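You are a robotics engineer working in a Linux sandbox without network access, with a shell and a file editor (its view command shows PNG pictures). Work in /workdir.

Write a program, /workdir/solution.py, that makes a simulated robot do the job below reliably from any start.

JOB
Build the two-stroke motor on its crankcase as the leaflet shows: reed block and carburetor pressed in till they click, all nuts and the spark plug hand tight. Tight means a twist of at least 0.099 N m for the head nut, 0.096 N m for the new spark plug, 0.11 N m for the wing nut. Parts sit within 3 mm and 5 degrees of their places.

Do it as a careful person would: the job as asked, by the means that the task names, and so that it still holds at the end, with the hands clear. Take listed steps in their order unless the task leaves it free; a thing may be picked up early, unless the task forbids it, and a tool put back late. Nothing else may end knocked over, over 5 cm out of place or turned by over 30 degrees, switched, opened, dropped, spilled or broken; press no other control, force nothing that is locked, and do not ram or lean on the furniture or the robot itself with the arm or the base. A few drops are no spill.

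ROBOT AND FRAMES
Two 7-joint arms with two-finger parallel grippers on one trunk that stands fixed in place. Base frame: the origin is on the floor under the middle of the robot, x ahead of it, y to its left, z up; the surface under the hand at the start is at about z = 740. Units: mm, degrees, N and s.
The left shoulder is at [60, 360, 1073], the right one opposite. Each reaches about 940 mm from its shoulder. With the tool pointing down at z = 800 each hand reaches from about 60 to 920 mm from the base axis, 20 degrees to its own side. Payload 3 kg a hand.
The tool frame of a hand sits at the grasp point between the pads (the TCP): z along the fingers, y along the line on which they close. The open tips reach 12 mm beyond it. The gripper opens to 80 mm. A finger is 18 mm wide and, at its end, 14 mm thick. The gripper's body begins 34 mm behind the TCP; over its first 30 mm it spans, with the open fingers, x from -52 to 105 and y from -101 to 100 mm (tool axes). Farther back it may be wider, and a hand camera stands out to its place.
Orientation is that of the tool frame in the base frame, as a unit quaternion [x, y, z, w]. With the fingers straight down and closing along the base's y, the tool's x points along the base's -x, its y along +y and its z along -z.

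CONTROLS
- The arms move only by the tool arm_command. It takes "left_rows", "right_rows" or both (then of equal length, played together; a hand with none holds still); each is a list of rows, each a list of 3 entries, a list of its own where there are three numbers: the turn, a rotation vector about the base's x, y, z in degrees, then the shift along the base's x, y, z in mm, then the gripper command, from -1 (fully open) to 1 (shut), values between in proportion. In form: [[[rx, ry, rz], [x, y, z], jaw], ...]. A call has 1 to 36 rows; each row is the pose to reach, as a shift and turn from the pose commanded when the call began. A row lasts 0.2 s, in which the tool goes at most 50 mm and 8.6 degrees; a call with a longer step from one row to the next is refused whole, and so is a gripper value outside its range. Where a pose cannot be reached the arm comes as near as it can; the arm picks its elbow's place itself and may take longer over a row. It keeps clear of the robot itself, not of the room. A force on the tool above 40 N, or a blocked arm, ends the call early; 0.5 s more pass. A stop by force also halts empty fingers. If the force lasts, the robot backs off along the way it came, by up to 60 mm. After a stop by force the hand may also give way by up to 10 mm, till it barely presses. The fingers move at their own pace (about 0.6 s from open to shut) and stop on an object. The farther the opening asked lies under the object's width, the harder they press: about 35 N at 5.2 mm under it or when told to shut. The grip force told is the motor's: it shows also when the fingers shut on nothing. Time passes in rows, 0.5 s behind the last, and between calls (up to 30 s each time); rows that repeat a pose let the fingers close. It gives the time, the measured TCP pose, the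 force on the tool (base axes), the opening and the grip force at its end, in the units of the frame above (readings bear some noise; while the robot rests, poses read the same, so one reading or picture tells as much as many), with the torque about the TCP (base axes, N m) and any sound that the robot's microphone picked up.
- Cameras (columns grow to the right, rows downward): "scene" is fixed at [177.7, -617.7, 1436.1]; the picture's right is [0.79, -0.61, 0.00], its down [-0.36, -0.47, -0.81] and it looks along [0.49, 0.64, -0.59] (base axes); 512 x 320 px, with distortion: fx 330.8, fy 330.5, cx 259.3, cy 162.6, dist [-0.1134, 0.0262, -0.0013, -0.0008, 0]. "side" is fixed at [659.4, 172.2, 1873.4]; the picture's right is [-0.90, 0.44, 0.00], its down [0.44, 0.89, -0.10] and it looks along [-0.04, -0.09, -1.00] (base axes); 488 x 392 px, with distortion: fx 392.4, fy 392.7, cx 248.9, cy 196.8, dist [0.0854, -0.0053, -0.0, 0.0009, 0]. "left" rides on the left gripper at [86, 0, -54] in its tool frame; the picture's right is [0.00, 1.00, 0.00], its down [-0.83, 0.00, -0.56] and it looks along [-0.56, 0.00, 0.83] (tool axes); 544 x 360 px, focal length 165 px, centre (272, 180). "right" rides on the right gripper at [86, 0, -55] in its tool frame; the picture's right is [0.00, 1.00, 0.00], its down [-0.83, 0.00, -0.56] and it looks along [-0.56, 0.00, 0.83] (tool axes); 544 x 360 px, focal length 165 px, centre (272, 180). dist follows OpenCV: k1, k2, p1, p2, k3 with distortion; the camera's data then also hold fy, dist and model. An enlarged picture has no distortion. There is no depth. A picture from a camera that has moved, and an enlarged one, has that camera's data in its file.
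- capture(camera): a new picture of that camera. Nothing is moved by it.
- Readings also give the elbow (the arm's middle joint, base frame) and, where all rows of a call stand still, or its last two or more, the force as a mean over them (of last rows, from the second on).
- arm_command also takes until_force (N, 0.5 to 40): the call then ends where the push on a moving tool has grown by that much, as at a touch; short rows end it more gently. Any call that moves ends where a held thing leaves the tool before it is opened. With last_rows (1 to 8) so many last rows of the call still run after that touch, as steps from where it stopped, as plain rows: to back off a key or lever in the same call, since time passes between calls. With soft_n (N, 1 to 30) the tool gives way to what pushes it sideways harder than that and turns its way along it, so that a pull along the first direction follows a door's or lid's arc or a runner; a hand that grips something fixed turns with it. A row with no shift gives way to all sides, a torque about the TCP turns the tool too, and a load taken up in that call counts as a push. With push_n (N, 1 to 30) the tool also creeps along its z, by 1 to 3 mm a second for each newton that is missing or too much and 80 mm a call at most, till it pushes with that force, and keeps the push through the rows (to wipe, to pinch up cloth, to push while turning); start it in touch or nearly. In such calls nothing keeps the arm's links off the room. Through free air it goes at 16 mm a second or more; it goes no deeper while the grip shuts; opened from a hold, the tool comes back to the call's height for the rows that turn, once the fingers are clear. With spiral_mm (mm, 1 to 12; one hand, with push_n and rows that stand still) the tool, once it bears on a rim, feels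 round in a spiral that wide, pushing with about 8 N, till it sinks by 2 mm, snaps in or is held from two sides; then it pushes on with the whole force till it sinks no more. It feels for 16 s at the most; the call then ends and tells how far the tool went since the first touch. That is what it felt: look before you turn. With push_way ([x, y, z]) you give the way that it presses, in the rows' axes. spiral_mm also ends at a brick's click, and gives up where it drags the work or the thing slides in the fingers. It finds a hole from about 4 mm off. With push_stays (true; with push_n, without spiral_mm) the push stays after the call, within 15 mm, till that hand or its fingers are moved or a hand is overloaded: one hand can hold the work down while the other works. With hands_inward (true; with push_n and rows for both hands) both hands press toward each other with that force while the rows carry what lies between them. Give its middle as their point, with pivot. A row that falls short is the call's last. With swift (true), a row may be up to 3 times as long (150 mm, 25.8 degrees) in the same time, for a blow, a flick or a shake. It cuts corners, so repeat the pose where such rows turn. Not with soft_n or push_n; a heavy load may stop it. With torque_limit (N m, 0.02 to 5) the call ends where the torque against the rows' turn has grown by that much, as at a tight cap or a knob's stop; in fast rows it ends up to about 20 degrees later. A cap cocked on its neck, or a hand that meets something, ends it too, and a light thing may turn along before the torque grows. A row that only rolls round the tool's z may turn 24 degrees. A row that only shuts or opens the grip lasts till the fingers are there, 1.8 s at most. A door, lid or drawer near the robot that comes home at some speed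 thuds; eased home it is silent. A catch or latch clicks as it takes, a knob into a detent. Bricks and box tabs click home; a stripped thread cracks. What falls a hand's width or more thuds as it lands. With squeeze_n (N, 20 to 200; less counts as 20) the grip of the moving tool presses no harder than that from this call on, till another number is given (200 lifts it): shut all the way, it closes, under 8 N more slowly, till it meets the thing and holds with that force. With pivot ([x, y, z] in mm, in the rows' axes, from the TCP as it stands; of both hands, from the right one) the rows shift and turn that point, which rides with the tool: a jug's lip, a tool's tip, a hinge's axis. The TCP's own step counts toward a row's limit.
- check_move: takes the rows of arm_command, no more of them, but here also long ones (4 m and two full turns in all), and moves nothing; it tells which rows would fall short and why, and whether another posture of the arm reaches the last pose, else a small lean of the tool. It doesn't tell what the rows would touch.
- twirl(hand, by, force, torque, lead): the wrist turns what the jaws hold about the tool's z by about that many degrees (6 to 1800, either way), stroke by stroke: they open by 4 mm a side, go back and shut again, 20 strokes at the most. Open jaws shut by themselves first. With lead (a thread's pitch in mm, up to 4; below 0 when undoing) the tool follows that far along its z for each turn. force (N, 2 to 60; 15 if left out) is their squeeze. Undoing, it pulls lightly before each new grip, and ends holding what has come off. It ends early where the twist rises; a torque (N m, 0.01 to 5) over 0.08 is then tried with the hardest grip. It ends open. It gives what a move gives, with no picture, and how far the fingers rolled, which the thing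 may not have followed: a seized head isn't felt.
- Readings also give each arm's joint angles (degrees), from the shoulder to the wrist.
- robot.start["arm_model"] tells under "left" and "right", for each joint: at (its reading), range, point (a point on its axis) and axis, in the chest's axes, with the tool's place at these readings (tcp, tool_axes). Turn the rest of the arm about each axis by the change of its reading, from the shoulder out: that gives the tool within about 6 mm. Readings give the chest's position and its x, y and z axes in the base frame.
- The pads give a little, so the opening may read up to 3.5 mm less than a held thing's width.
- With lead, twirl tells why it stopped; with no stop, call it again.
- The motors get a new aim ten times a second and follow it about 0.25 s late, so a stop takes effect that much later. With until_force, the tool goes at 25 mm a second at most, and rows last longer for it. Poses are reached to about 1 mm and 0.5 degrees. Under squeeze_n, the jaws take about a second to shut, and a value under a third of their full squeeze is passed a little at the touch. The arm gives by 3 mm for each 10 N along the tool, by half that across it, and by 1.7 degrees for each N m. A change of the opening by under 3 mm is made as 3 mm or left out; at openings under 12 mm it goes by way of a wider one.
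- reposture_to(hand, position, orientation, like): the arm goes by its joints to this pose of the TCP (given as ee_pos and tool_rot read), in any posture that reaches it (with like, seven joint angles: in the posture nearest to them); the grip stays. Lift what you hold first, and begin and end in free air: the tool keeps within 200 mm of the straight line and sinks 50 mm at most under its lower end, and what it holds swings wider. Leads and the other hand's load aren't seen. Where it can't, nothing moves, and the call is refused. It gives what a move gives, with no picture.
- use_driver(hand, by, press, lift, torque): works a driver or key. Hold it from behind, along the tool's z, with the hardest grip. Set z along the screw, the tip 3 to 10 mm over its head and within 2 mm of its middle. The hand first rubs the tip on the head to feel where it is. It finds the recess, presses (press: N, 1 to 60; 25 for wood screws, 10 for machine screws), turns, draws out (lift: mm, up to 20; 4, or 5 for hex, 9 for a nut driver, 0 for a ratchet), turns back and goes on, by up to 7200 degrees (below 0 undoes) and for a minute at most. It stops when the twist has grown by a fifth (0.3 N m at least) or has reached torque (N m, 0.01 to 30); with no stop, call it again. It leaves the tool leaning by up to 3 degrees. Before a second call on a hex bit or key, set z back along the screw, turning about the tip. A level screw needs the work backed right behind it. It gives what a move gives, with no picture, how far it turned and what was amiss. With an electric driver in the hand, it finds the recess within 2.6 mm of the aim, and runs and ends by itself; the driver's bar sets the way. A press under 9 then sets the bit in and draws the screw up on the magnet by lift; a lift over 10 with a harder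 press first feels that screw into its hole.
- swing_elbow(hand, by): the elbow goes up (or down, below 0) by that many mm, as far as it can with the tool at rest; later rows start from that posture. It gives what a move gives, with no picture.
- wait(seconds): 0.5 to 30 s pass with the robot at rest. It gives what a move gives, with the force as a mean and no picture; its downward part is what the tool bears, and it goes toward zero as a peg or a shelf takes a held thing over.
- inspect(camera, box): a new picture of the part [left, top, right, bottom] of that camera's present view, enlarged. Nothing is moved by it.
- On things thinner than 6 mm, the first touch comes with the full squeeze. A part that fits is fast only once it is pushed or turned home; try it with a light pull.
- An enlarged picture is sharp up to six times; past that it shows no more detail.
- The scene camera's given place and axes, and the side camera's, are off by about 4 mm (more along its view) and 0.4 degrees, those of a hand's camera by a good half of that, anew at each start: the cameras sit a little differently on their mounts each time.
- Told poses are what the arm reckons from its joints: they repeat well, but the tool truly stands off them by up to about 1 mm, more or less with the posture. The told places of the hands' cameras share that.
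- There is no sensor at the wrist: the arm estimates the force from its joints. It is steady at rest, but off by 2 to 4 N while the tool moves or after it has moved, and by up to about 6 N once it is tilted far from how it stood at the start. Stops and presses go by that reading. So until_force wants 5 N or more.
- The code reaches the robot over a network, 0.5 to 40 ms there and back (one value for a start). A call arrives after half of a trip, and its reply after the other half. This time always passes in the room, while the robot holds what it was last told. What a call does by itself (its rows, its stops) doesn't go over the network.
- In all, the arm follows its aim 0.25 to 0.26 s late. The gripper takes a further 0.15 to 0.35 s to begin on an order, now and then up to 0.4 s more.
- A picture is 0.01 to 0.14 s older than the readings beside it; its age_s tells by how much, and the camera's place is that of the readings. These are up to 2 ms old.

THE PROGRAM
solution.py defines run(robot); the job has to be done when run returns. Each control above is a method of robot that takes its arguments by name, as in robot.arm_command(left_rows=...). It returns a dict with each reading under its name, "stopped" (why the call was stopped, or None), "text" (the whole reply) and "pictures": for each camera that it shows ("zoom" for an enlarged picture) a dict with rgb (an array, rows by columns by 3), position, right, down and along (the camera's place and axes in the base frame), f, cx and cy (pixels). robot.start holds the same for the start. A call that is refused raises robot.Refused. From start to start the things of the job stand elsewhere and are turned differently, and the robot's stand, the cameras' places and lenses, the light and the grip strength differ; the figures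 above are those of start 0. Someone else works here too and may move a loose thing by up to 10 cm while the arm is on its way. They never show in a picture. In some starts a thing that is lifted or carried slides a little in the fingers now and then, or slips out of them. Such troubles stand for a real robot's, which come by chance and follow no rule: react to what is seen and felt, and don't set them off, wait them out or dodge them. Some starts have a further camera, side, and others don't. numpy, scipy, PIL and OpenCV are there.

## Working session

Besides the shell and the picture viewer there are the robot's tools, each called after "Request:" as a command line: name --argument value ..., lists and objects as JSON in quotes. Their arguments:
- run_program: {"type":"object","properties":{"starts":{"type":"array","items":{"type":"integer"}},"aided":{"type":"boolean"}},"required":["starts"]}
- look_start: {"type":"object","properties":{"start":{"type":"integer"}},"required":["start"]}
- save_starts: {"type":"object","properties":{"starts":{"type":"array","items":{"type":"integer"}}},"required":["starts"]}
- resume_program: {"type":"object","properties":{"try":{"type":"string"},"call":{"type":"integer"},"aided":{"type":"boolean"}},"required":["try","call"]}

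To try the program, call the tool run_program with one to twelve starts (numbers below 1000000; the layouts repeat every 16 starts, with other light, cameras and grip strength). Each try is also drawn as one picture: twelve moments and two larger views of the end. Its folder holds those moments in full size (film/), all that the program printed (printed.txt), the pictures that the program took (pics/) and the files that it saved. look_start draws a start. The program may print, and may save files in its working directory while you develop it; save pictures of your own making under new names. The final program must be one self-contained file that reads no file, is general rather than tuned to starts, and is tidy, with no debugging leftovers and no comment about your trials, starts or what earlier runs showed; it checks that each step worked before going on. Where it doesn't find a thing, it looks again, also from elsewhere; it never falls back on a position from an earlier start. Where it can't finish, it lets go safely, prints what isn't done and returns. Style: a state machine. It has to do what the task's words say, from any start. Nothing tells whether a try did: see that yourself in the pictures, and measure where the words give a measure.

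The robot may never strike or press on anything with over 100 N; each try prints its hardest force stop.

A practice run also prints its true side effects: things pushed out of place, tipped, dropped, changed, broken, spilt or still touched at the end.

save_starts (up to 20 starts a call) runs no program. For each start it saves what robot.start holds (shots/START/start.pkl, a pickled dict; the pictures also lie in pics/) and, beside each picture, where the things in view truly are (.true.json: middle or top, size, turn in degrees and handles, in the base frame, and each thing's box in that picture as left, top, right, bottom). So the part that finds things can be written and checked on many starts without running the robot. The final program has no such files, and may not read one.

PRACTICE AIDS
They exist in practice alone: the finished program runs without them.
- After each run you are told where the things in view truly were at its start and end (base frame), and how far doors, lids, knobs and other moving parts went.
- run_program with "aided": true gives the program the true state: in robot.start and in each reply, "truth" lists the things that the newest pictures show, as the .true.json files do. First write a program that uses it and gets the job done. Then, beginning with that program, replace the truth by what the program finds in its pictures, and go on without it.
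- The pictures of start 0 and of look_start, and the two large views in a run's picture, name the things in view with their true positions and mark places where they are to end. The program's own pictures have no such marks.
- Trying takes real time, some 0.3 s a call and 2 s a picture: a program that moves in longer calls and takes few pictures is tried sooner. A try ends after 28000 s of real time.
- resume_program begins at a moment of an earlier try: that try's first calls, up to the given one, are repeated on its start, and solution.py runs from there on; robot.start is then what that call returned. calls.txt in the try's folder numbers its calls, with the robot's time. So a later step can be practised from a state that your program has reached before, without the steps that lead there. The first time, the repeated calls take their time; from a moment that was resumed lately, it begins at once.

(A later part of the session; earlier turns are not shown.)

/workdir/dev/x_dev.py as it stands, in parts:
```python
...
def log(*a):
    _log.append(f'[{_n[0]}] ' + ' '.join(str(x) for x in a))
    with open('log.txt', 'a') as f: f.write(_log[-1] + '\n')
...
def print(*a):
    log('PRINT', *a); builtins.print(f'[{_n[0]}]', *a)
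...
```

Request:
resume_program --try "058_start203" --call 647 --aided true

```text
start 203: the program ran to its end; ended at 2619 s after 528 calls; force stops 0; side effects: none; picture: runs/065_start203/film.png
truly, at the start (base frame, mm): base gasket middle [687.0, 360.0, 761.0], turned -76.0 degrees; finned cylinder middle [859.0, 227.0, 766.0], turned -85.0 degrees; head gasket middle [716.0, 244.0, 761.0], turned -76.0 degrees; cylinder head middle [848.0, 410.0, 754.0], turned -58.0 degrees; head washer middle [613.0, 357.0, 760.0], turned -76.0 degrees; head washer middle [625.0, 309.0, 760.0], turned -76.0 degrees; head washer middle [638.0, 260.0, 760.0], turned -76.0 degrees; head washer middle [650.0, 212.0, 760.0], turned -76.0 degrees; filter dish middle [743.0, -148.0, 745.0], turned -61.0 degrees; pleated filter middle [744.0, -230.0, 754.0], turned -92.0 degrees; filter cover middle [746.0, -328.0, 745.0], turned -89.0 degrees; head nut middle [574.0, -71.0, 746.0], turned -59.0 degrees; head nut middle [656.0, -172.0, 746.0], turned -62.0 degrees; head nut middle [690.0, -231.0, 746.0], turned -82.0 degrees; head nut middle [588.0, -231.0, 746.0], turned -53.0 degrees; new spark plug middle [896.0, -179.0, 789.0], turned -113.0 degrees
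truly, at the end (base frame, mm): base gasket middle [735.0, 81.0, 821.0], turned -90.0 degrees; finned cylinder middle [735.0, 88.0, 848.0], turned -90.0 degrees; head gasket middle [735.0, 80.0, 874.0], turned -90.0 degrees; cylinder head middle [735.0, 80.0, 889.0], turned -90.0 degrees; head washer middle [715.0, 53.0, 901.0], turned 14.0 degrees; head washer middle [715.0, 107.0, 901.0], turned -17.0 degrees; head washer middle [755.0, 54.0, 901.0], turned -31.0 degrees; filter dish middle [735.0, -21.0, 891.0], turned -87.0 degrees; pleated filter middle [735.0, -22.0, 902.0], turned -88.0 degrees; filter cover middle [735.0, -21.0, 914.0], turned 18.0 degrees; head nut middle [755.0, 53.0, 909.0], turned -40.0 degrees; head nut middle [715.0, 107.0, 909.0], turned -28.0 degrees; head nut middle [715.0, 53.0, 909.0], turned -47.0 degrees; head nut middle [755.0, 107.0, 909.0], turned -33.0 degrees; new spark plug middle [735.0, 80.0, 926.0], turned -135.0 degrees; reed block middle [735.0, -22.0, 822.0], turned -92.0 degrees
[1173] wing nut: it isn't seen on its stud
[1175] Traceback (most recent call last):
  File "solution.py", line 2088, in run
    _run(robot)
    ~~~~^^^^^^^
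  File "solution.py", line 1966, in run
    Builder(robot).run()
    ~~~~~~~~~~~~~~~~~~^^
  File "solution.py", line 1297, in run
    state = state()
  File "solution.py", line 2065, in g
    r = f(self)
  File "solution.py", line 1933, in recover
    hand.set_gap(max(hand.gap, plan.grip.open_gap))
                               ^^^^^^^^^
AttributeError: 'types.SimpleNamespace' object has no attribute 'grip'
```

```bash
cd /workdir; grep -h -E "STROKE|RESULT|UNSCREWED|DOWN|FLIP| TY |heard|MEAS" runs/065*/log.txt | cut -c1-200
```

```text
[661] MEASURE E (711.80,-32.90,955.40) y-154.2 t145.1
[673] STROKE -48 1.0 turned -48.4 total -48.4 yaw 87.7 None ['snap', 'snap']
[779] UNSCREWED 5.95533957856276 (735.55,-22.40,920.91) y-26.0 t0.0
[784] FLIP -26.0 116.0
[789] RUN_DOWN wing nut 18
[887] DOWN 2048.5995381277658 -161.0
[899] MEASURE down (711.20,-33.00,955.70) y-152.8 t145.0
[911] STROKE 48 0.04 turned 48.0 total 2096.6 yaw -28.6 None ['snap', 'snap']
[911] TY 151.0 -90.0 29.0 -79.0
[924] STROKE 48 0.04 turned 47.5 total 2144.1 yaw -76.1 None ['snap', 'snap']
[924] TY 104.0 -90.0 28.0 -79.0
[937] STROKE 48 0.04 turned 18.6 total 2162.7 yaw 85.5 the twist at the wrist rose to ['snap', 'snap']
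[937] TY 85.0 -90.0 28.0 -80.0
[948] MEASURE 0.04 (711.50,-32.90,955.50) y-153.9 t144.9
[960] STROKE 48 0.1 turned 48.2 total 2210.9 yaw 37.2 None ['snap', 'snap']
[960] TY 37.0 -90.0 27.0 -80.0
[972] STROKE 48 0.1 turned 30.9 total 2241.8 yaw 6.4 the twist at the wrist rose to ['snap', 'snap']
[972] TY 6.0 -90.0 27.0 -80.0
[984] STROKE 48 0.16 turned 35.5 total 2277.3 yaw -29.2 it has come off its thread and ['snap', 'snap']
[984] TY -29.0 -90.0 26.0 -81.0
[996] STROKE 48 0.16 turned 64.4 total 2341.7 yaw 86.5 the grip shut on nothing ['snap', 'snap']
[996] TY -94.0 -104.0 11.0 -95.0
[1010] STROKE 48 0.16 turned 1.8 total 2343.5 yaw 84.4 the twist at the wrist rose to ['snap', 'snap']
[1010] TY -96.0 -104.0 11.0 -95.0
[1027] MEASURE 0.16 (711.70,-32.90,955.30) y-153.6 t145.0
[1040] STROKE 48 0.19 turned 6.6 total 2350.1 yaw 77.8 the twist at the wrist rose to ['snap', 'snap']
[1040] TY -102.0 -104.0 11.0 -95.0
[1052] STROKE 48 0.22 turned 8.3 total 2358.4 yaw 69.2 the twist at the wrist rose to ['snap', 'snap']
[1052] TY -111.0 -104.0 10.0 -95.0
[1064] STROKE 48 0.25 turned 9.9 total 2368.3 yaw 59.3 the twist at the wrist rose to ['snap', 'snap']
[1064] TY -121.0 -104.0 10.0 -95.0
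[1074]     twirl r 0 {'by': 48, 'force': 40, 'torque': 0.28} [734.8, -22.9, 934.9] F [-0.6, 0.1, 3.1] M [-0.01, -0.06, -0.11] gap 10.4 36.6 t 2495.9 q [15, 17, -14] heard: pop, pop fingers rolled: 48.
[1077] STROKE 48 0.28 turned -30.0 total 2338.3 yaw 89.3 it has come off its thread and ['pop', 'pop']
[1077] TY -84.0 -73.0 41.0 -65.0
[1089] STROKE 48 0.32 turned 50.0 total 2388.3 yaw 48.0 None ['pop', 'pop']
[1089] TY -132.0 -121.0 -7.0 -113.0
[1101] STROKE 48 0.32 turned 47.8 total 2436.2 yaw 2.6 None ['pop', 'pop']
[1101] TY 180.0 -169.0 -55.0 -161.0
[1113] STROKE 48 0.32 turned 45.3 total 2481.5 yaw -47.8 None ['pop', 'pop']
[1113] TY 132.0 144.0 -103.0 152.0
[1125] STROKE 48 0.32 turned 48.6 total 2530.1 yaw 85.0 None ['pop', 'pop']
[1125] TY 84.0 96.0 -151.0 104.0
[1138] STROKE 48 0.32 turned 52.6 total 2582.7 yaw 39.2 None ['pop', 'pop']
[1138] TY 36.0 48.0 161.0 56.0
[1150] STROKE 48 0.32 turned 40.4 total 2623.1 yaw -6.1 None ['pop', 'pop']
[1150] TY -11.0 1.0 114.0 9.0
[1162] STROKE 48 0.32 turned 52.7 total 2675.8 yaw -61.1 None ['pop', 'pop']
[1162] TY -59.0 -47.0 66.0 -39.0
```

```bash
cd /workdir/runs/065_start203; python - <<'E'
import cv2,numpy as np
ims=[cv2.imread(f'm_{t}.png') for t in ('E','down','0.04','0.16')]
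print([i.shape for i in ims])
h=min(i.shape[0] for i in ims); w=min(i.shape[1] for i in ims)
out=np.vstack([np.hstack([i[:h,:w] for i in ims[:2]]),np.hstack([i[:h,:w] for i in ims[2:]])])
cv2.imwrite('/tmp/a.png',out)
E
sed -n '/^\[97[0-9]\]/,/^\[1011\]/p' log.txt | grep -E "twirl" | cut -c1-420
```

```text
[(1080, 1088, 3), (1080, 1088, 3), (1080, 1088, 3), (1080, 1088, 3)]
[981]     twirl r 0 {'by': 48, 'force': 40, 'torque': 0.16} [734.5, -22.0, 934.2] F [-0.1, 0.4, 1.1] M [0.0, 0.14, -0.11] gap 29.9 35.5 t 2343.2 q [19, 11, -9] fingers rolled: 35.0 strokes: 1 stopped: it has come off its thread and is still held
[993]     twirl r 0 {'by': 48, 'force': 40, 'torque': 0.16} [735.0, -21.7, 931.1] F [-0.4, -1.3, 0.4] M [0.08, 0.12, -0.05] gap 11.9 36.0 t 2368.9 q [19, 11, -9] fingers rolled: 25.0 strokes: 1 stopped: the grip shut on nothing
[1007]     twirl r 0 {'by': 48, 'force': 40, 'torque': 0.16} [735.0, -21.6, 934.4] F [0.9, -0.7, 1.1] M [-0.08, 0.22, -0.12] gap 45.7 0.1 t 2393.4 q [8, 29, -24] fingers rolled: 2.0 strokes: 2 stopped: the twist at the wrist rose to the torque asked for
```

View /tmp/a.png

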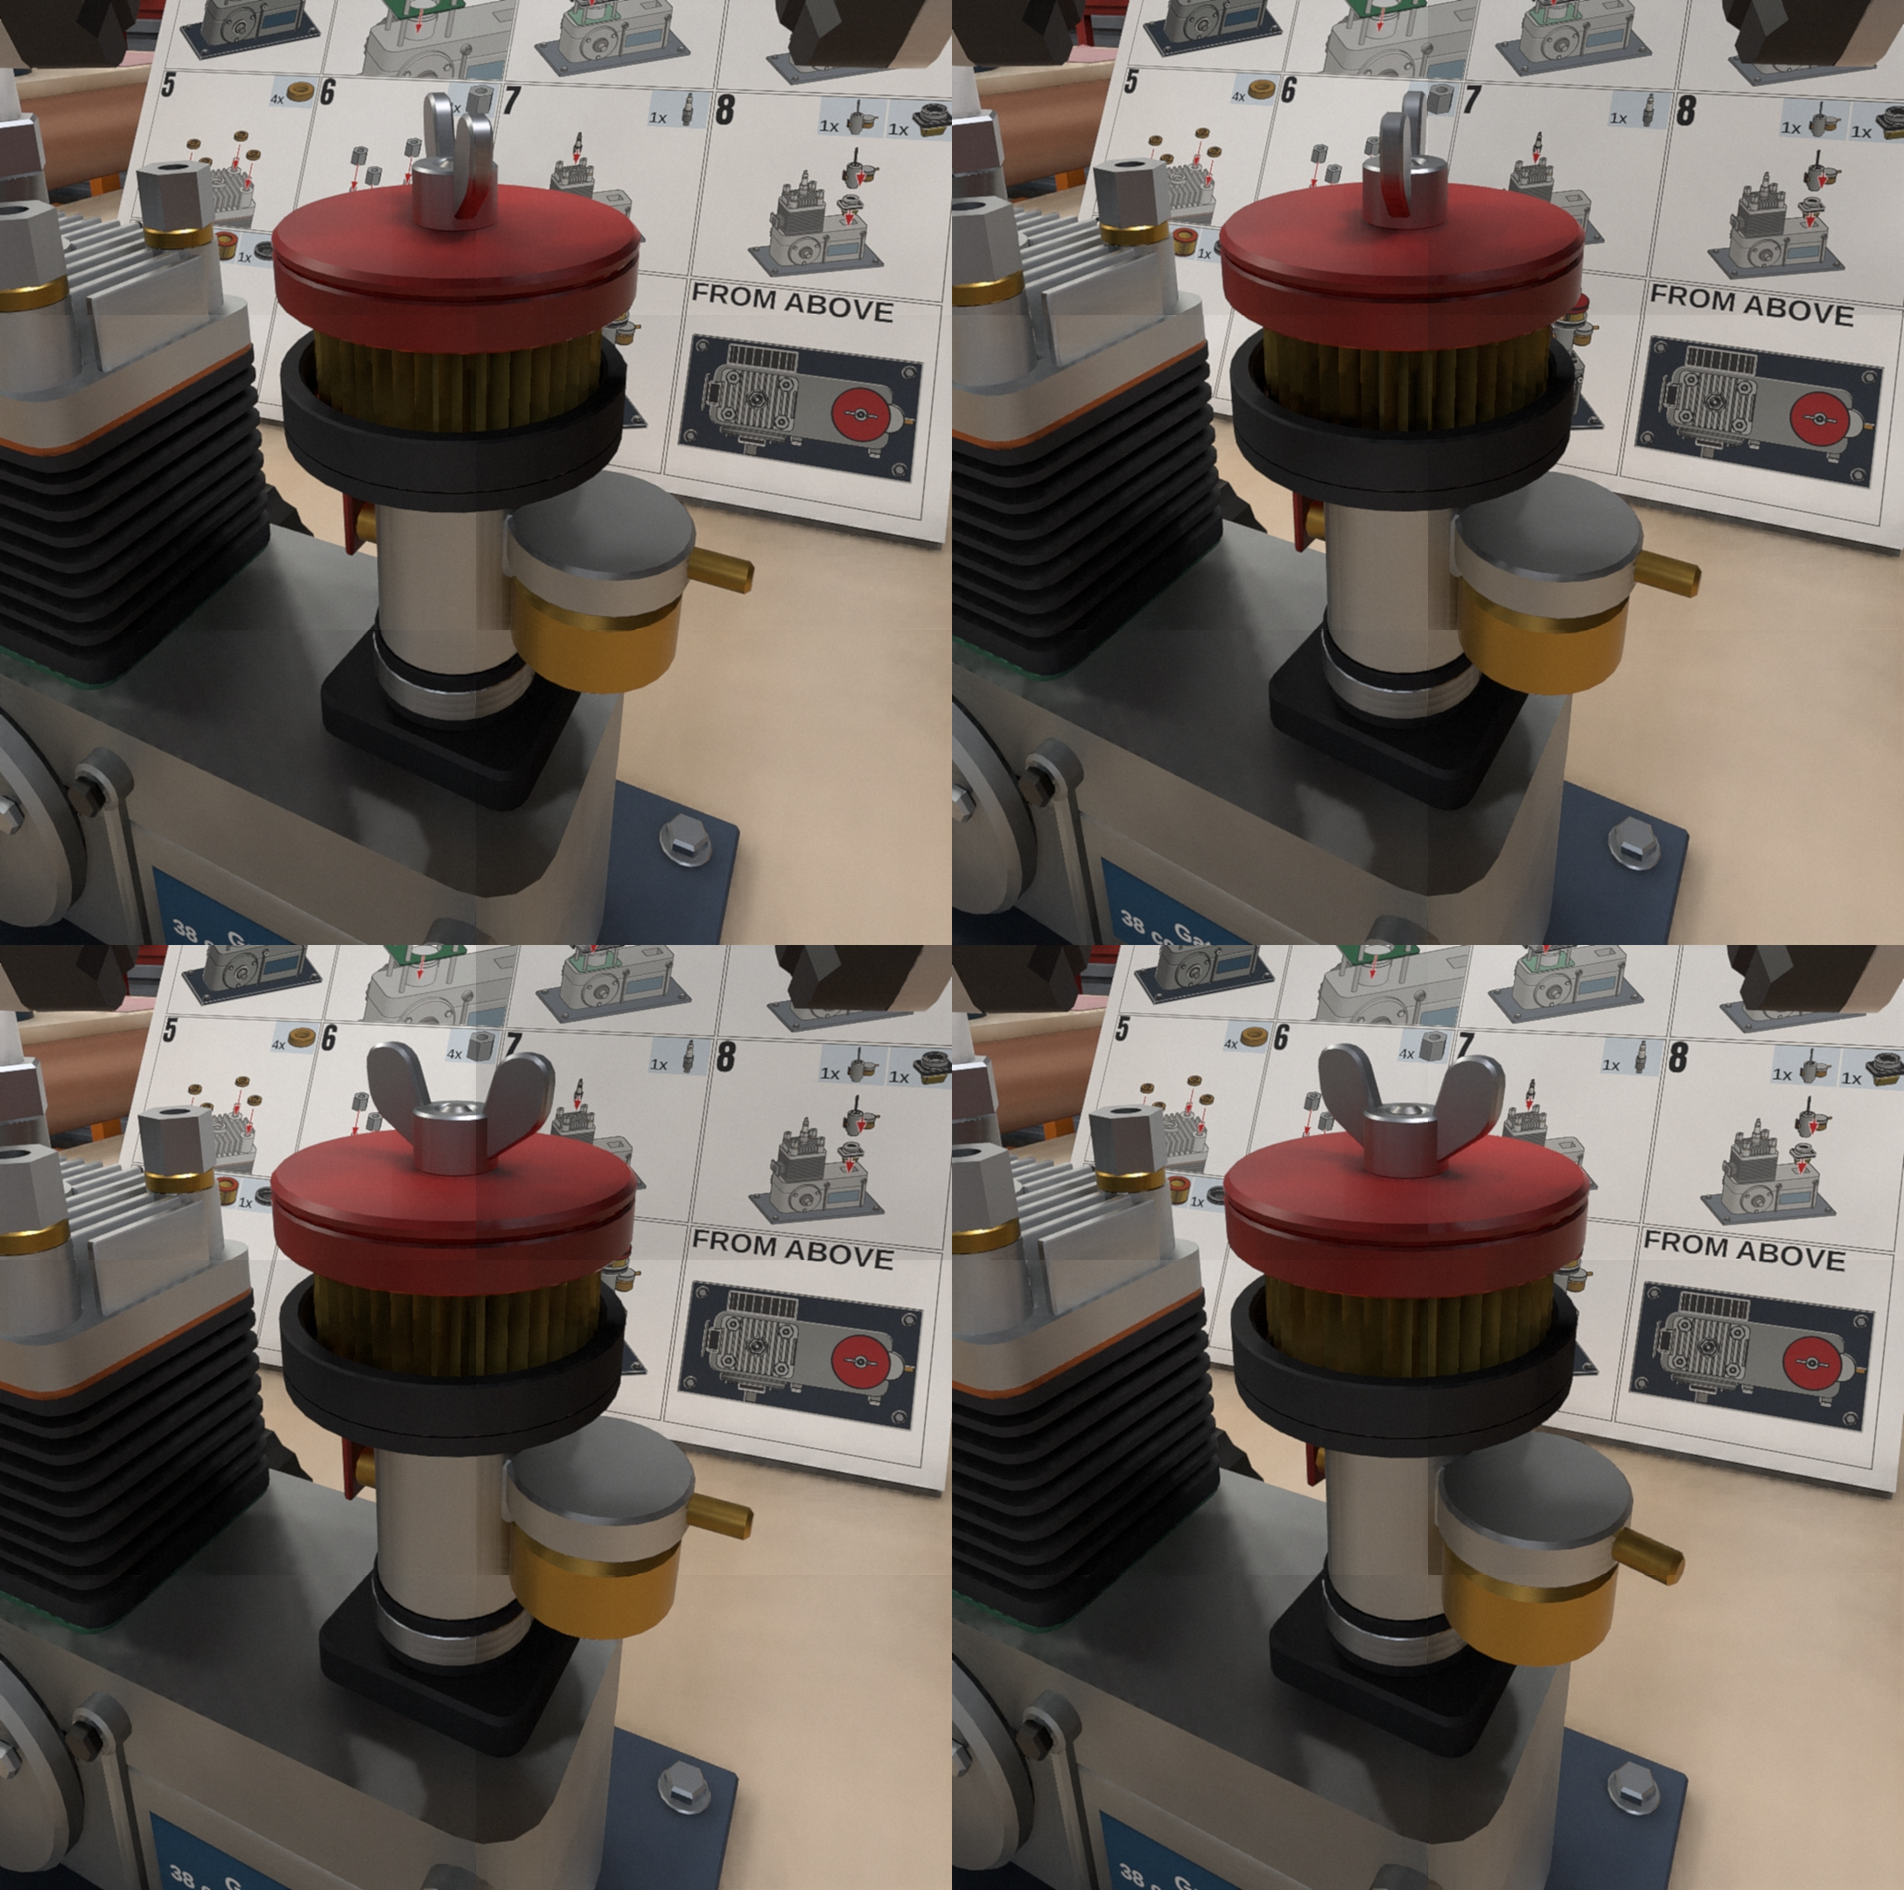

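```bash
cd /workdir/runs/065_start203; python - <<'E'
import cv2,numpy as np
tags=('E','down','0.04','0.16')
ims=[cv2.imread(f'm_{t}.png') for t in tags]
crops=[]
for im in ims:
    g=im.astype(float)
    red=(g[:,:,2]-g[:,:,1]>35)&(g[:,:,2]>1.8*g[:,:,1])
    xs=np.where(red[290:330,280:800].mean(0)>0.5)[0]+280; cx=int((xs.min()+xs.max())/2)
    c=im[90:620,cx-110:cx+110]
    c=(255*(c/255.0)**0.6).astype(np.uint8)
    crops.append(cv2.resize(c,None,fx=2.2,fy=2.2,interpolation=cv2.INTER_CUBIC))
    # vertical profiles
    def edges(x0,x1,y0,y1,ch):
        p=ch[y0:y1,cx+x0:cx+x1].mean(1); d=np.abs(np.gradient(cv2.GaussianBlur(p[:,None],(1,0),0,sigmaY=1.0)[:,0])); k=int(np.argmax(d[2:-2]))+2
        a,b,c_=d[k-1:k+2]; return round(y0+k+0.5*(a-c_)/(a-2*b+c_),2)
    R=g[:,:,2]; S=g.sum(2); RG=g[:,:,2]-g[:,:,1]
    print(cx,'hubbottom',edges(-22,-16,250,275,RG),edges(16,22,250,275,RG),'cover bottom',edges(-15,15,392,420,RG),'cover groove',edges(-15,15,325,350,R),'dish bottom',edges(-30,-10,570,600,S),'clamp',edges(-15,15,775,800,S))
cv2.imwrite('/tmp/a.png',np.hstack(crops))
E
```

```text
509 hubbottom 265.2 263.13 cover bottom 403.71 cover groove 338.15 dish bottom 584.58 clamp 789.57
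500 hubbottom 256.62 267.49 cover bottom 400.79 cover groove 346.33 dish bottom 582.31 clamp 787.1
499 hubbottom 262.11 263.93 cover bottom 400.74 cover groove 346.52 dish bottom 582.71 clamp 789.2
508 hubbottom 265.27 267.19 cover bottom 403.14 cover groove 338.38 dish bottom 584.61 clamp 790.83
```

View /tmp/a.png

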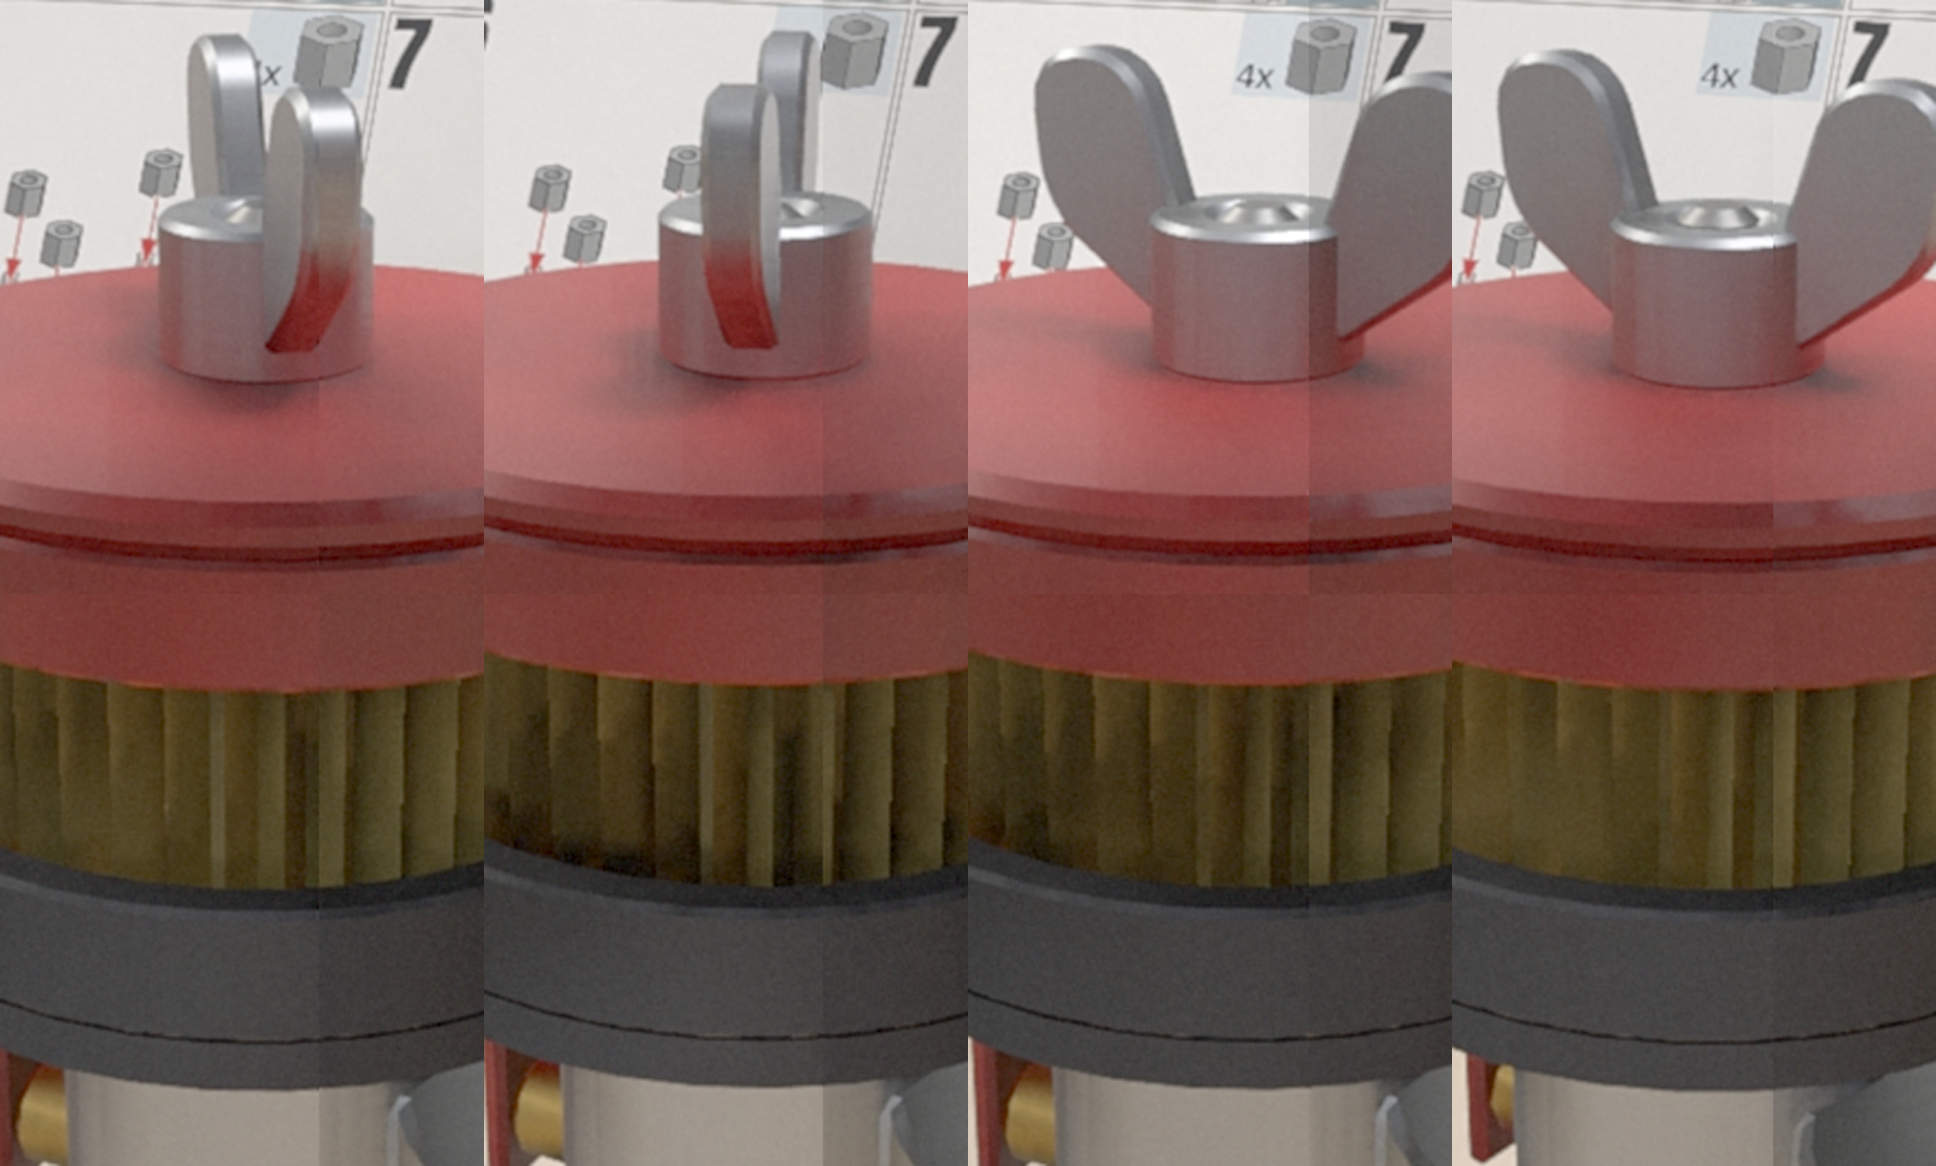

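```bash
cd /workdir; cat /tmp/t50.py; python /tmp/t50.py | cut -c1-230
```

```text
import glob,re
for r in sorted(glob.glob('runs/0[3-9]*_*')):
    try: L=open(r+'/log.txt').read().split('\n')
    except: continue
    i=[k for k,l in enumerate(L) if 'RUN_DOWN' in l]
    if not i: continue
    L2=L[i[0]:]
    t=[float(re.search(r'turned by (\S+)',l).group(1)) for l in L2 if 'turned by' in l]
    tw=[(re.search(r'rolled: (\S+)',l).group(1).split('.')[0]+('T' if 'rose to' in l else 'o' if 'come off' in l else '')) for l in L2 if 'twirl' in l and 'rolled' in l]
    v=[l for l in L[:i[0]] if 'NOTE verify' in l]
    w=[l for l in L2 if 'NOTE wing nut' in l]
    fd=[l for l in L[:i[0]] if 'first down' in l]
    print(r[5:],round(sum(t)),' '.join(tw),'| first',w[0].split('nut')[1] if w else '', '| last',w[-1].split('nut')[1] if w else '', fd[-1].split('to')[1] if fd else '')
035_start0 0 55 55 10o 29o 38o 55 10o 28o 55 1o 55 16T | first  [-0.45  0.14  5.02] -90.28 0.56 | last  [-0.3  -0.53  0.17] -42.66 0.55  8.32 False
036_start1 0  | first  [-1.03 -0.    5.04] -89.96 0.53 | last  [-1.03 -0.    5.04] -89.96 0.53  9.11 False
036_start10 0 55 55 55o 55o 55 55 55 55 55 55 20 55 55 55 55 55 55 55 55 55 55 55 55 55 20 55 38 55 55 55 | first  [-0.11  0.04  4.99] 89.61 0.5 | last  [-0.    0.39  0.84] 86.46 0.45  7.13 False
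036_start11 0  | first  [-0.18 -0.04  5.18] 89.19 0.45 | last  [-0.18 -0.04  5.18] 89.19 0.45  8.44 False
036_start2 0 55 55 34o 55 38 55 16o 29o 38 55 38o 55 55 55 55 55 55 55 55 55 55 55 55 55 38 19 55 55 55 55 | first  [-0.92 -0.08  4.94] 90.38 0.51 | last  [-0.77  0.38  0.69] -37.83 0.54  8.59 False
036_start3 0 55 38o 55 55 25T | first  [-0.73 -0.14  4.85] 91.49 0.54 | last  [-0.09 -0.56  0.12] -35.0 0.53  8.15 False
036_start8 0 55 55 55 55o 2T | first  [-0.82  0.1   5.06] 90.16 0.54 | last  [-1.04 -0.57 -0.06] -51.55 0.59  8.22 False
039_start0 2247 1T | first  [-0.63  0.16  5.09] -90.19 0.54 | last  [ 0.16 -0.1   0.2 ] 2.71 0.55  8.22 False
043_start13 2214 24o 24 24 24 2T | first  [-0.53  0.27  5.07] -90.34 0.52 | last  [-0.43 -0.5  -0.22] -58.24 0.55  7.21 False
043_start4 2216 24 24 24 24 2T | first  [-1.11 -0.18  5.24] -84.81 0.49 | last  [-0.44 -0.76 -0.04] -55.46 0.45  8.24 False
043_start5 2202 24 24 24 24 24 24o 24 24 24 24 24 24 24 24 24 24 24 24 24 24 24 24 24 24o 24 24 24 24 24o 24 24 24 24 24 24 24o 24 24 24 24 24 24 24o 24 24 24 24 24 24 24 24 24 24 24 24 24 24 24 24 24 24o 24 24 24 24 24 24 24 24 2
043_start6 2202 24 24o 24o 24 1T | first  [-0.66 -0.08  5.12] -89.6 0.55 | last  [-0.7  -0.27 -0.16] -54.85 0.53  8.35 False
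046_start103 2207 24o 24o 24 13o 2T 1T | first  [-0.43 -0.39  5.11] -89.33 0.5 | last  [-0.77 -0.73 -0.03] -69.37 0.47  7.35 False
046_start104 2212 24 24 24o 24 2T 2T | first  [-0.55  0.51  5.21] -88.03 0.48 | last  [-0.58  0.11  0.01] -64.94 0.49  8.13 False
046_start105 2207 24o 24 24 24 1T 2T | first  [-0.45 -0.16  5.19] -88.36 0.5 | last  [-0.37 -0.44 -0.09] -62.35 0.49  7.84 False
046_start107 2216 24 24 24 14T 1T | first  [-0.9  -0.26  5.19] -86.47 0.49 | last  [-0.51 -0.54 -0.12] -56.23 0.5  7.94 False
046_start108 2223 24 24o 13o 24 2T 1T | first  [-0.87 -0.49  5.21] -82.52 0.42 | last  [-0.36 -0.54 -0.13] -62.23 0.51  7.18 False
046_start96 2206 13o 24 24 14T 1T | first  [-0.5  -0.38  4.97] 89.49 0.56 | last  [-0.76 -0.14 -0.08] -61.37 0.52  8.2 False
046_start97 2206 24 24 24 24 1T 2T | first  [-0.24 -0.16  5.1 ] -81.33 0.5 | last  [-0.09 -0.13 -0.11] -59.68 0.42  8.21 False
046_start99 2207 24 24 24 24o 2T 1T | first  [-0.53  0.09  5.08] -88.09 0.52 | last  [-0.02 -0.33 -0.09] -62.11 0.55  7.2 False
055_start112 2206 24 24 24 24 1T 2T | first  [-0.72 -0.22  5.09] -87.97 0.49 | last  [-1.42 -0.03  0.05] -62.79 0.47  8.39 False
055_start116 2204 24o 24 24 13o 1o 2T 1T | first  [-0.76  0.3   5.16] 78.06 0.51 | last  [-0.17 -0.04  0.14] -63.17 0.51  8.65 False
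055_start117 2216 24 24 24 14T 1T | first  [-0.62  0.    5.11] -88.49 0.55 | last  [-0.59  0.15 -0.05] -63.08 0.43  8.55 False
055_start118 2224 24o 24 24o 13o 1o 2T 1T | first  [ 0.18 -0.07  5.11] 91.94 0.54 | last  [-0.21 -0.46 -0.17] -71.77 0.51  7.14 False
055_start121 2207 24 24 1o 24 24o 1T 1T | first  [-0.44  0.42  5.22] 81.33 0.45 | last  [-0.4   0.09 -0.2 ] -68.23 0.46  8.73 False
055_start124 2207 24 24 24 1T 1T | first  [-0.38 -0.07  5.23] -93.64 0.4 | last  [-0.35 -0.36  0.01] -64.34 0.46  8.77 False
058_start200 2207 24 24 24 24 1T 2T | first  [-0.36  0.28  5.  ] -88.58 0.52 | last  [-0.5   0.03  0.14] -63.54 0.52  8.23 False
058_start201 2220 24 24 24 14T 1T | first  [-0.42 -0.57  5.13] -89.63 0.53 | last  [-0.27 -0.71  0.01] -63.17 0.5  8.43 False
058_start202 2206 24 24o 24 24 14T 1T | first  [-0.55  0.22  4.91] -84.73 0.53 | last  [-0.95 -0.26 -0.14] -67.32 0.46  7.71 False
058_start203 2209 0T 1T | first  [-0.2  -0.25  5.08] -89.81 0.48 | last  [ 0.4  -0.65  0.35] 38.17 0.47  7.82 False
058_start204 2209 2T 1T | first  [-0.25 -0.19  5.09] -89.18 0.45 | last  [-0.22  0.07  0.49] 40.3 0.44  8.65 False
058_start205 2207 24o 24 24 24 2T 1T | first  [-0.25  0.52  5.17] -84.78 0.46 | last  [-0.31 -0.24  0.06] -64.59 0.48  9.12 False
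058_start206 2210 1T 1T | first  [0.02 0.33 5.1 ] -86.06 0.57 | last  [-0.22  0.77  0.59] 42.48 0.43  8.77 False
058_start207 2209 0T 0T | first  [-0.59 -0.15  5.18] 87.08 0.45 | last  [-0.3  -0.33  0.21] 37.18 0.51  5.8 False
061_start203 2564 0T 2T -24 24 24 24 14T 1T | first  [-0.24 -0.68  0.99] -30.34 0.49 | last  [-0.25 -0.38  0.23] -68.97 0.46 
062_start203 2208 24 | first  [ 0.1  -0.05  5.11] -88.81 0.49 | last  [ 0.18 -0.48  0.19] 19.7 0.48 
063_start203 2198 0T 1T 1T 1T 24 24 24 24 24 24 24 24 24 24 24 24 24 | first  [0.18 0.03 5.13] 81.42 0.45 | last  [ 0.36 -0.49  0.4 ] 30.37 0.55 
064_start104 2003 -40o 21T 2T 2T | first  [-0.59  0.08  5.05] -90.24 0.51 | last  [ 0.97  0.03 -0.06] -89.2 0.57  7.0 False
064_start105 2003 -40 11T 2T 2T | first  [-1.02 -0.17  5.2 ] -76.57 0.54 | last  [-0.36 -0.08  0.68] -83.12 0.52  8.36 False
064_start106 2005 -40 15T 11T 17T | first  [-0.9   0.15  5.27] 82.76 0.5 | last  [ 0.95 -0.15  0.07] 85.01 0.49  7.4 False
064_start107 2005 -40 21o 1T 2T | first  [-0.29 -0.17  5.23] -44.99 0.54 | last  [-0.18 -0.63  0.09] -36.26 0.49  7.22 False
064_start108 1991 -40 40 40 40 | first  [ 0.87 -0.66  5.26] 44.59 0.45 | last  [0.4  0.14 0.57] -42.68 0.49  8.31 False
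064_start109 2811  | first  [-0.25  0.79  5.02] -87.79 0.51 | last  [-0.31  1.27  0.23] 3.31 0.2  8.35 False
064_start110 2004 -40 22T 2T 12T | first  [-0.55  0.16  5.14] -89.4 0.53 | last  [ 0.8  -0.31  0.32] -88.84 0.54  8.49 False
064_start111 1990 -40 11o 2T 2T | first  [ 0.36 -0.39  4.86] -1.98 0.45 | last  [-0.18 -0.56  0.14] 0.85 0.45  8.36 False
065_start203 2049 48 48 17T 48 27T 35o 25 2T 2T 2T 2T 48o 48 48 48 48 48 48 48 48 | first  [-0.09 -0.12  5.17] -89.87 0.5 | last  [0.45 0.31 0.32] 77.74 0.18 
```

```bash
cd /workdir; for r in 059 060 061 062; do echo == $r; grep -h -E "STROKE|RESULT|UNSCREWED|DOWN|FLIP|PRESSED|MEAS" runs/$r*/log.txt | cut -c1-130; done
```

```text
== 059
[663] STROKE -24 1.0 turned -23.9 total -23.9 yaw 63.3 None ['snap', 'snap']
[685] STROKE -24 1.0 turned -24.2 total -48.1 yaw 87.4 None ['snap', 'snap']
[698] STROKE -24 1.0 turned -29.1 total -77.3 yaw -68.4 None ['snap', 'snap']
[712] STROKE -24 1.0 turned -23.8 total -101.1 yaw -44.7 None ['snap', 'snap']
[725] STROKE 24 0.03 turned 16.4 total -84.7 yaw -61.3 the twist at the wrist rose to ['snap', 'snap']
[738] STROKE 24 0.06 turned 23.6 total -61.1 yaw -84.9 None ['snap', 'snap']
[753] STROKE 24 0.06 turned 10.4 total -50.7 yaw 84.8 the twist at the wrist rose to ['snap', 'snap']
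[766] STROKE 24 0.11 turned 18.3 total -32.4 yaw 66.5 the twist at the wrist rose to ['snap', 'snap']
[779] STROKE 24 0.16 turned 9.7 total -22.7 yaw 56.7 it has come off its thread and ['snap', 'snap']
[792] STROKE 24 0.16 turned 4.4 total -18.2 yaw 52.3 the twist at the wrist rose to ['snap', 'snap']
[806] STROKE 24 0.21 turned 9.4 total -8.8 yaw 42.9 the twist at the wrist rose to ['snap', 'snap']
[820] STROKE 24 0.26 turned 5.4 total -3.4 yaw 37.6 the twist at the wrist rose to ['snap', 'snap']
== 060
[658] MEASURE A (711.30,-32.90,956.10) y-152.6 t145.0
[670] STROKE -24 1.0 turned -23.7 total -23.7 yaw 63.0 None ['snap', 'snap']
[682] STROKE -24 1.0 turned -24.6 total -48.3 yaw 87.7 None ['snap', 'snap']
[694] STROKE -24 1.0 turned -23.8 total -72.1 yaw -68.4 None ['snap', 'snap']
[710] MEASURE B (711.80,-32.90,955.90) y-153.9 t145.0
[722] STROKE -40 1.0 turned -23.4 total -95.6 yaw -28.6 None ['snap', 'snap']
[740] STROKE -40 1.0 turned -40.1 total -135.7 yaw 11.5 None ['snap', 'snap']
[753] STROKE -40 1.0 turned -42.5 total -178.2 yaw 51.5 None ['snap', 'snap']
[768] MEASURE C (711.20,-32.80,955.50) y-153.8 t145.1
[786] MEASURE D (711.80,-32.90,955.70) y-153.9 t145.0
[802] STROKE 40 0.16 turned 39.6 total -138.6 yaw 11.8 None ['snap', 'snap']
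[814] STROKE 40 0.16 turned 39.8 total -98.8 yaw -28.1 None ['snap', 'snap']
[826] STROKE 40 0.16 turned 40.0 total -58.8 yaw -68.1 None ['snap', 'snap']
[840] MEASURE E (711.70,-33.10,955.50) y-152.6 t145.0
[853] STROKE 24 0.16 turned 40.2 total -18.6 yaw 87.9 None ['snap', 'snap']
[865] STROKE 24 0.16 turned 24.0 total 5.4 yaw 64.0 None ['snap', 'snap']
[877] STROKE 24 0.16 turned 10.0 total 15.4 yaw 54.0 the twist at the wrist rose to ['snap', 'snap']
[888] MEASURE F (711.40,-33.00,955.50) y-153.9 t145.0
== 061
[661] STROKE -24 1.0 turned -23.9 total -23.9 yaw 63.3 None ['snap', 'snap']
[673] STROKE -24 1.0 turned -24.3 total -48.2 yaw 87.6 None ['snap', 'snap']
[688] UNSCREWED 0.9312635745293869 (735.67,-22.06,916.81) y-29.0 t0.0
[708] MEASURE A (711.30,-32.80,955.80) y-153.7 t145.1
[708] RUN_DOWN wing nut 18
[764] RESULT dish turned -27.434115589363028 0.11936675244218603
[774] MEASURE B (711.50,-32.70,955.40) y-152.9 t145.1
[786] STROKE -24 1.0 turned -0.4 total -48.6 yaw -27.1 None ['pop', 'snap']
[886] UNSCREWED 5.828031584107862 (734.84,-21.98,920.85) y-28.3 t0.0
[897] RUN_DOWN wing nut 18
[1071] RESULT again -68.96816083722901 -0.13494903222833265
[1081] MEASURE C (711.60,-32.80,955.70) y-152.5 t144.9
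== 062
[661] STROKE -24 1.0 turned -23.9 total -23.9 yaw 63.2 None ['snap', 'snap']
[673] STROKE -24 1.0 turned -24.2 total -48.1 yaw 87.4 it has come off its thread and ['snap', 'snap']
[772] UNSCREWED 5.548801302390777 (735.21,-21.91,920.85) y-28.9 t0.0
[782] RUN_DOWN wing nut 18
[904] RESULT A re-dropped 19.69874168662995 0.04081509500889863 normal ['snap', 'snap']
```

```bash
cd /workdir; cat > /tmp/t61.py <<'E'
import cv2,numpy as np
def load(p): return cv2.GaussianBlur(cv2.imread(p).astype(np.float32),(0,0),0.8)
def grad(im):
    g=np.log(im+8); return np.sqrt((cv2.Sobel(g,-1,0,1)**2+cv2.Sobel(g,-1,1,0)**2).sum(2))
def shift(a,b,box,r=16):
    x0,y0,x1,y1=box; t=a[y0:y1,x0:x1]; s=b[y0-r:y1+r,x0-r:x1+r]
    m=cv2.matchTemplate(s,t,cv2.TM_CCOEFF_NORMED); j,i=np.unravel_index(m.argmax(),m.shape)
    f=lambda a,b,c:0.5*(a-c)/(a-2*b+c)
    try: return np.round([i-r+f(*m[j,i-1:i+2]),j-r+f(*m[j-1:j+2,i]),m.max()],2)
    except: return None
def cmp(p,q):
    a,b=load(p),load(q)
    print(p,q)
    for name,box in dict(hubtop=(470,168,565,205),hubbot=(470,240,565,275),coverL=(305,250,345,340),coverR=(700,250,745,340),coverfront=(430,310,600,415),dishfront=(400,545,560,595),dishL=(310,400,360,520),clamp=(425,740,560,835)).items():
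        print('  ',name,shift(a,b,box))
import sys
cmp('runs/065_start203/m_0.04.png','runs/065_start203/m_0.16.png')
cmp('runs/060_start203/m_C.png','runs/060_start203/m_F.png')
cmp('runs/060_start203/m_B.png','runs/060_start203/m_E.png')
cmp('runs/060_start203/m_B.png','runs/061_start203/m_C.png')
E
python /tmp/t61.py
```

```text
runs/065_start203/m_0.04.png runs/065_start203/m_0.16.png
   hubtop [-0.76  2.65  0.97]
   hubbot [-2.42  2.56  0.94]
   coverL [0.85 1.18 0.99]
   coverR [0.97 1.76 0.99]
   coverfront [-0.17  2.83  0.94]
   dishfront [5.85 1.47 0.92]
   dishL [-0.88 -0.18  1.  ]
   clamp [-1.14  0.69  0.99]
runs/060_start203/m_C.png runs/060_start203/m_F.png
   hubtop [1.1  1.06 0.9 ]
   hubbot [4.26 0.31 0.95]
   coverL [-0.95 -0.74  1.  ]
   coverR [-0.67 -2.36  0.99]
   coverfront [ 0.51 -0.84  0.82]
   dishfront [ 3.24 -0.61  0.99]
   dishL [ 2.63 -0.63  1.  ]
   clamp [ 5.35 -0.34  0.99]
runs/060_start203/m_B.png runs/060_start203/m_E.png
   hubtop [-1.85 -1.68  0.93]
   hubbot [-0.36 -1.92  0.89]
   coverL [-4.81 -2.46  0.94]
   coverR [-4.92 -2.53  0.92]
   coverfront [-8.17 -2.39  0.93]
   dishfront [-2.27 -2.03  1.  ]
   dishL [-3.08 -3.2   0.99]
   clamp [-3.3  -1.04  0.99]
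runs/060_start203/m_B.png runs/061_start203/m_C.png
   hubtop [-3.58  2.36  0.93]
   hubbot [-4.53  1.75  0.93]
   coverL [-0.55 -0.11  0.98]
   coverR [-0.62 -0.04  0.95]
   coverfront [-0.28  0.53  0.91]
   dishfront [-5.15 -0.79  0.99]
   dishL [-1.88 -2.96  0.99]
   clamp [-5.86 -0.93  0.99]
```

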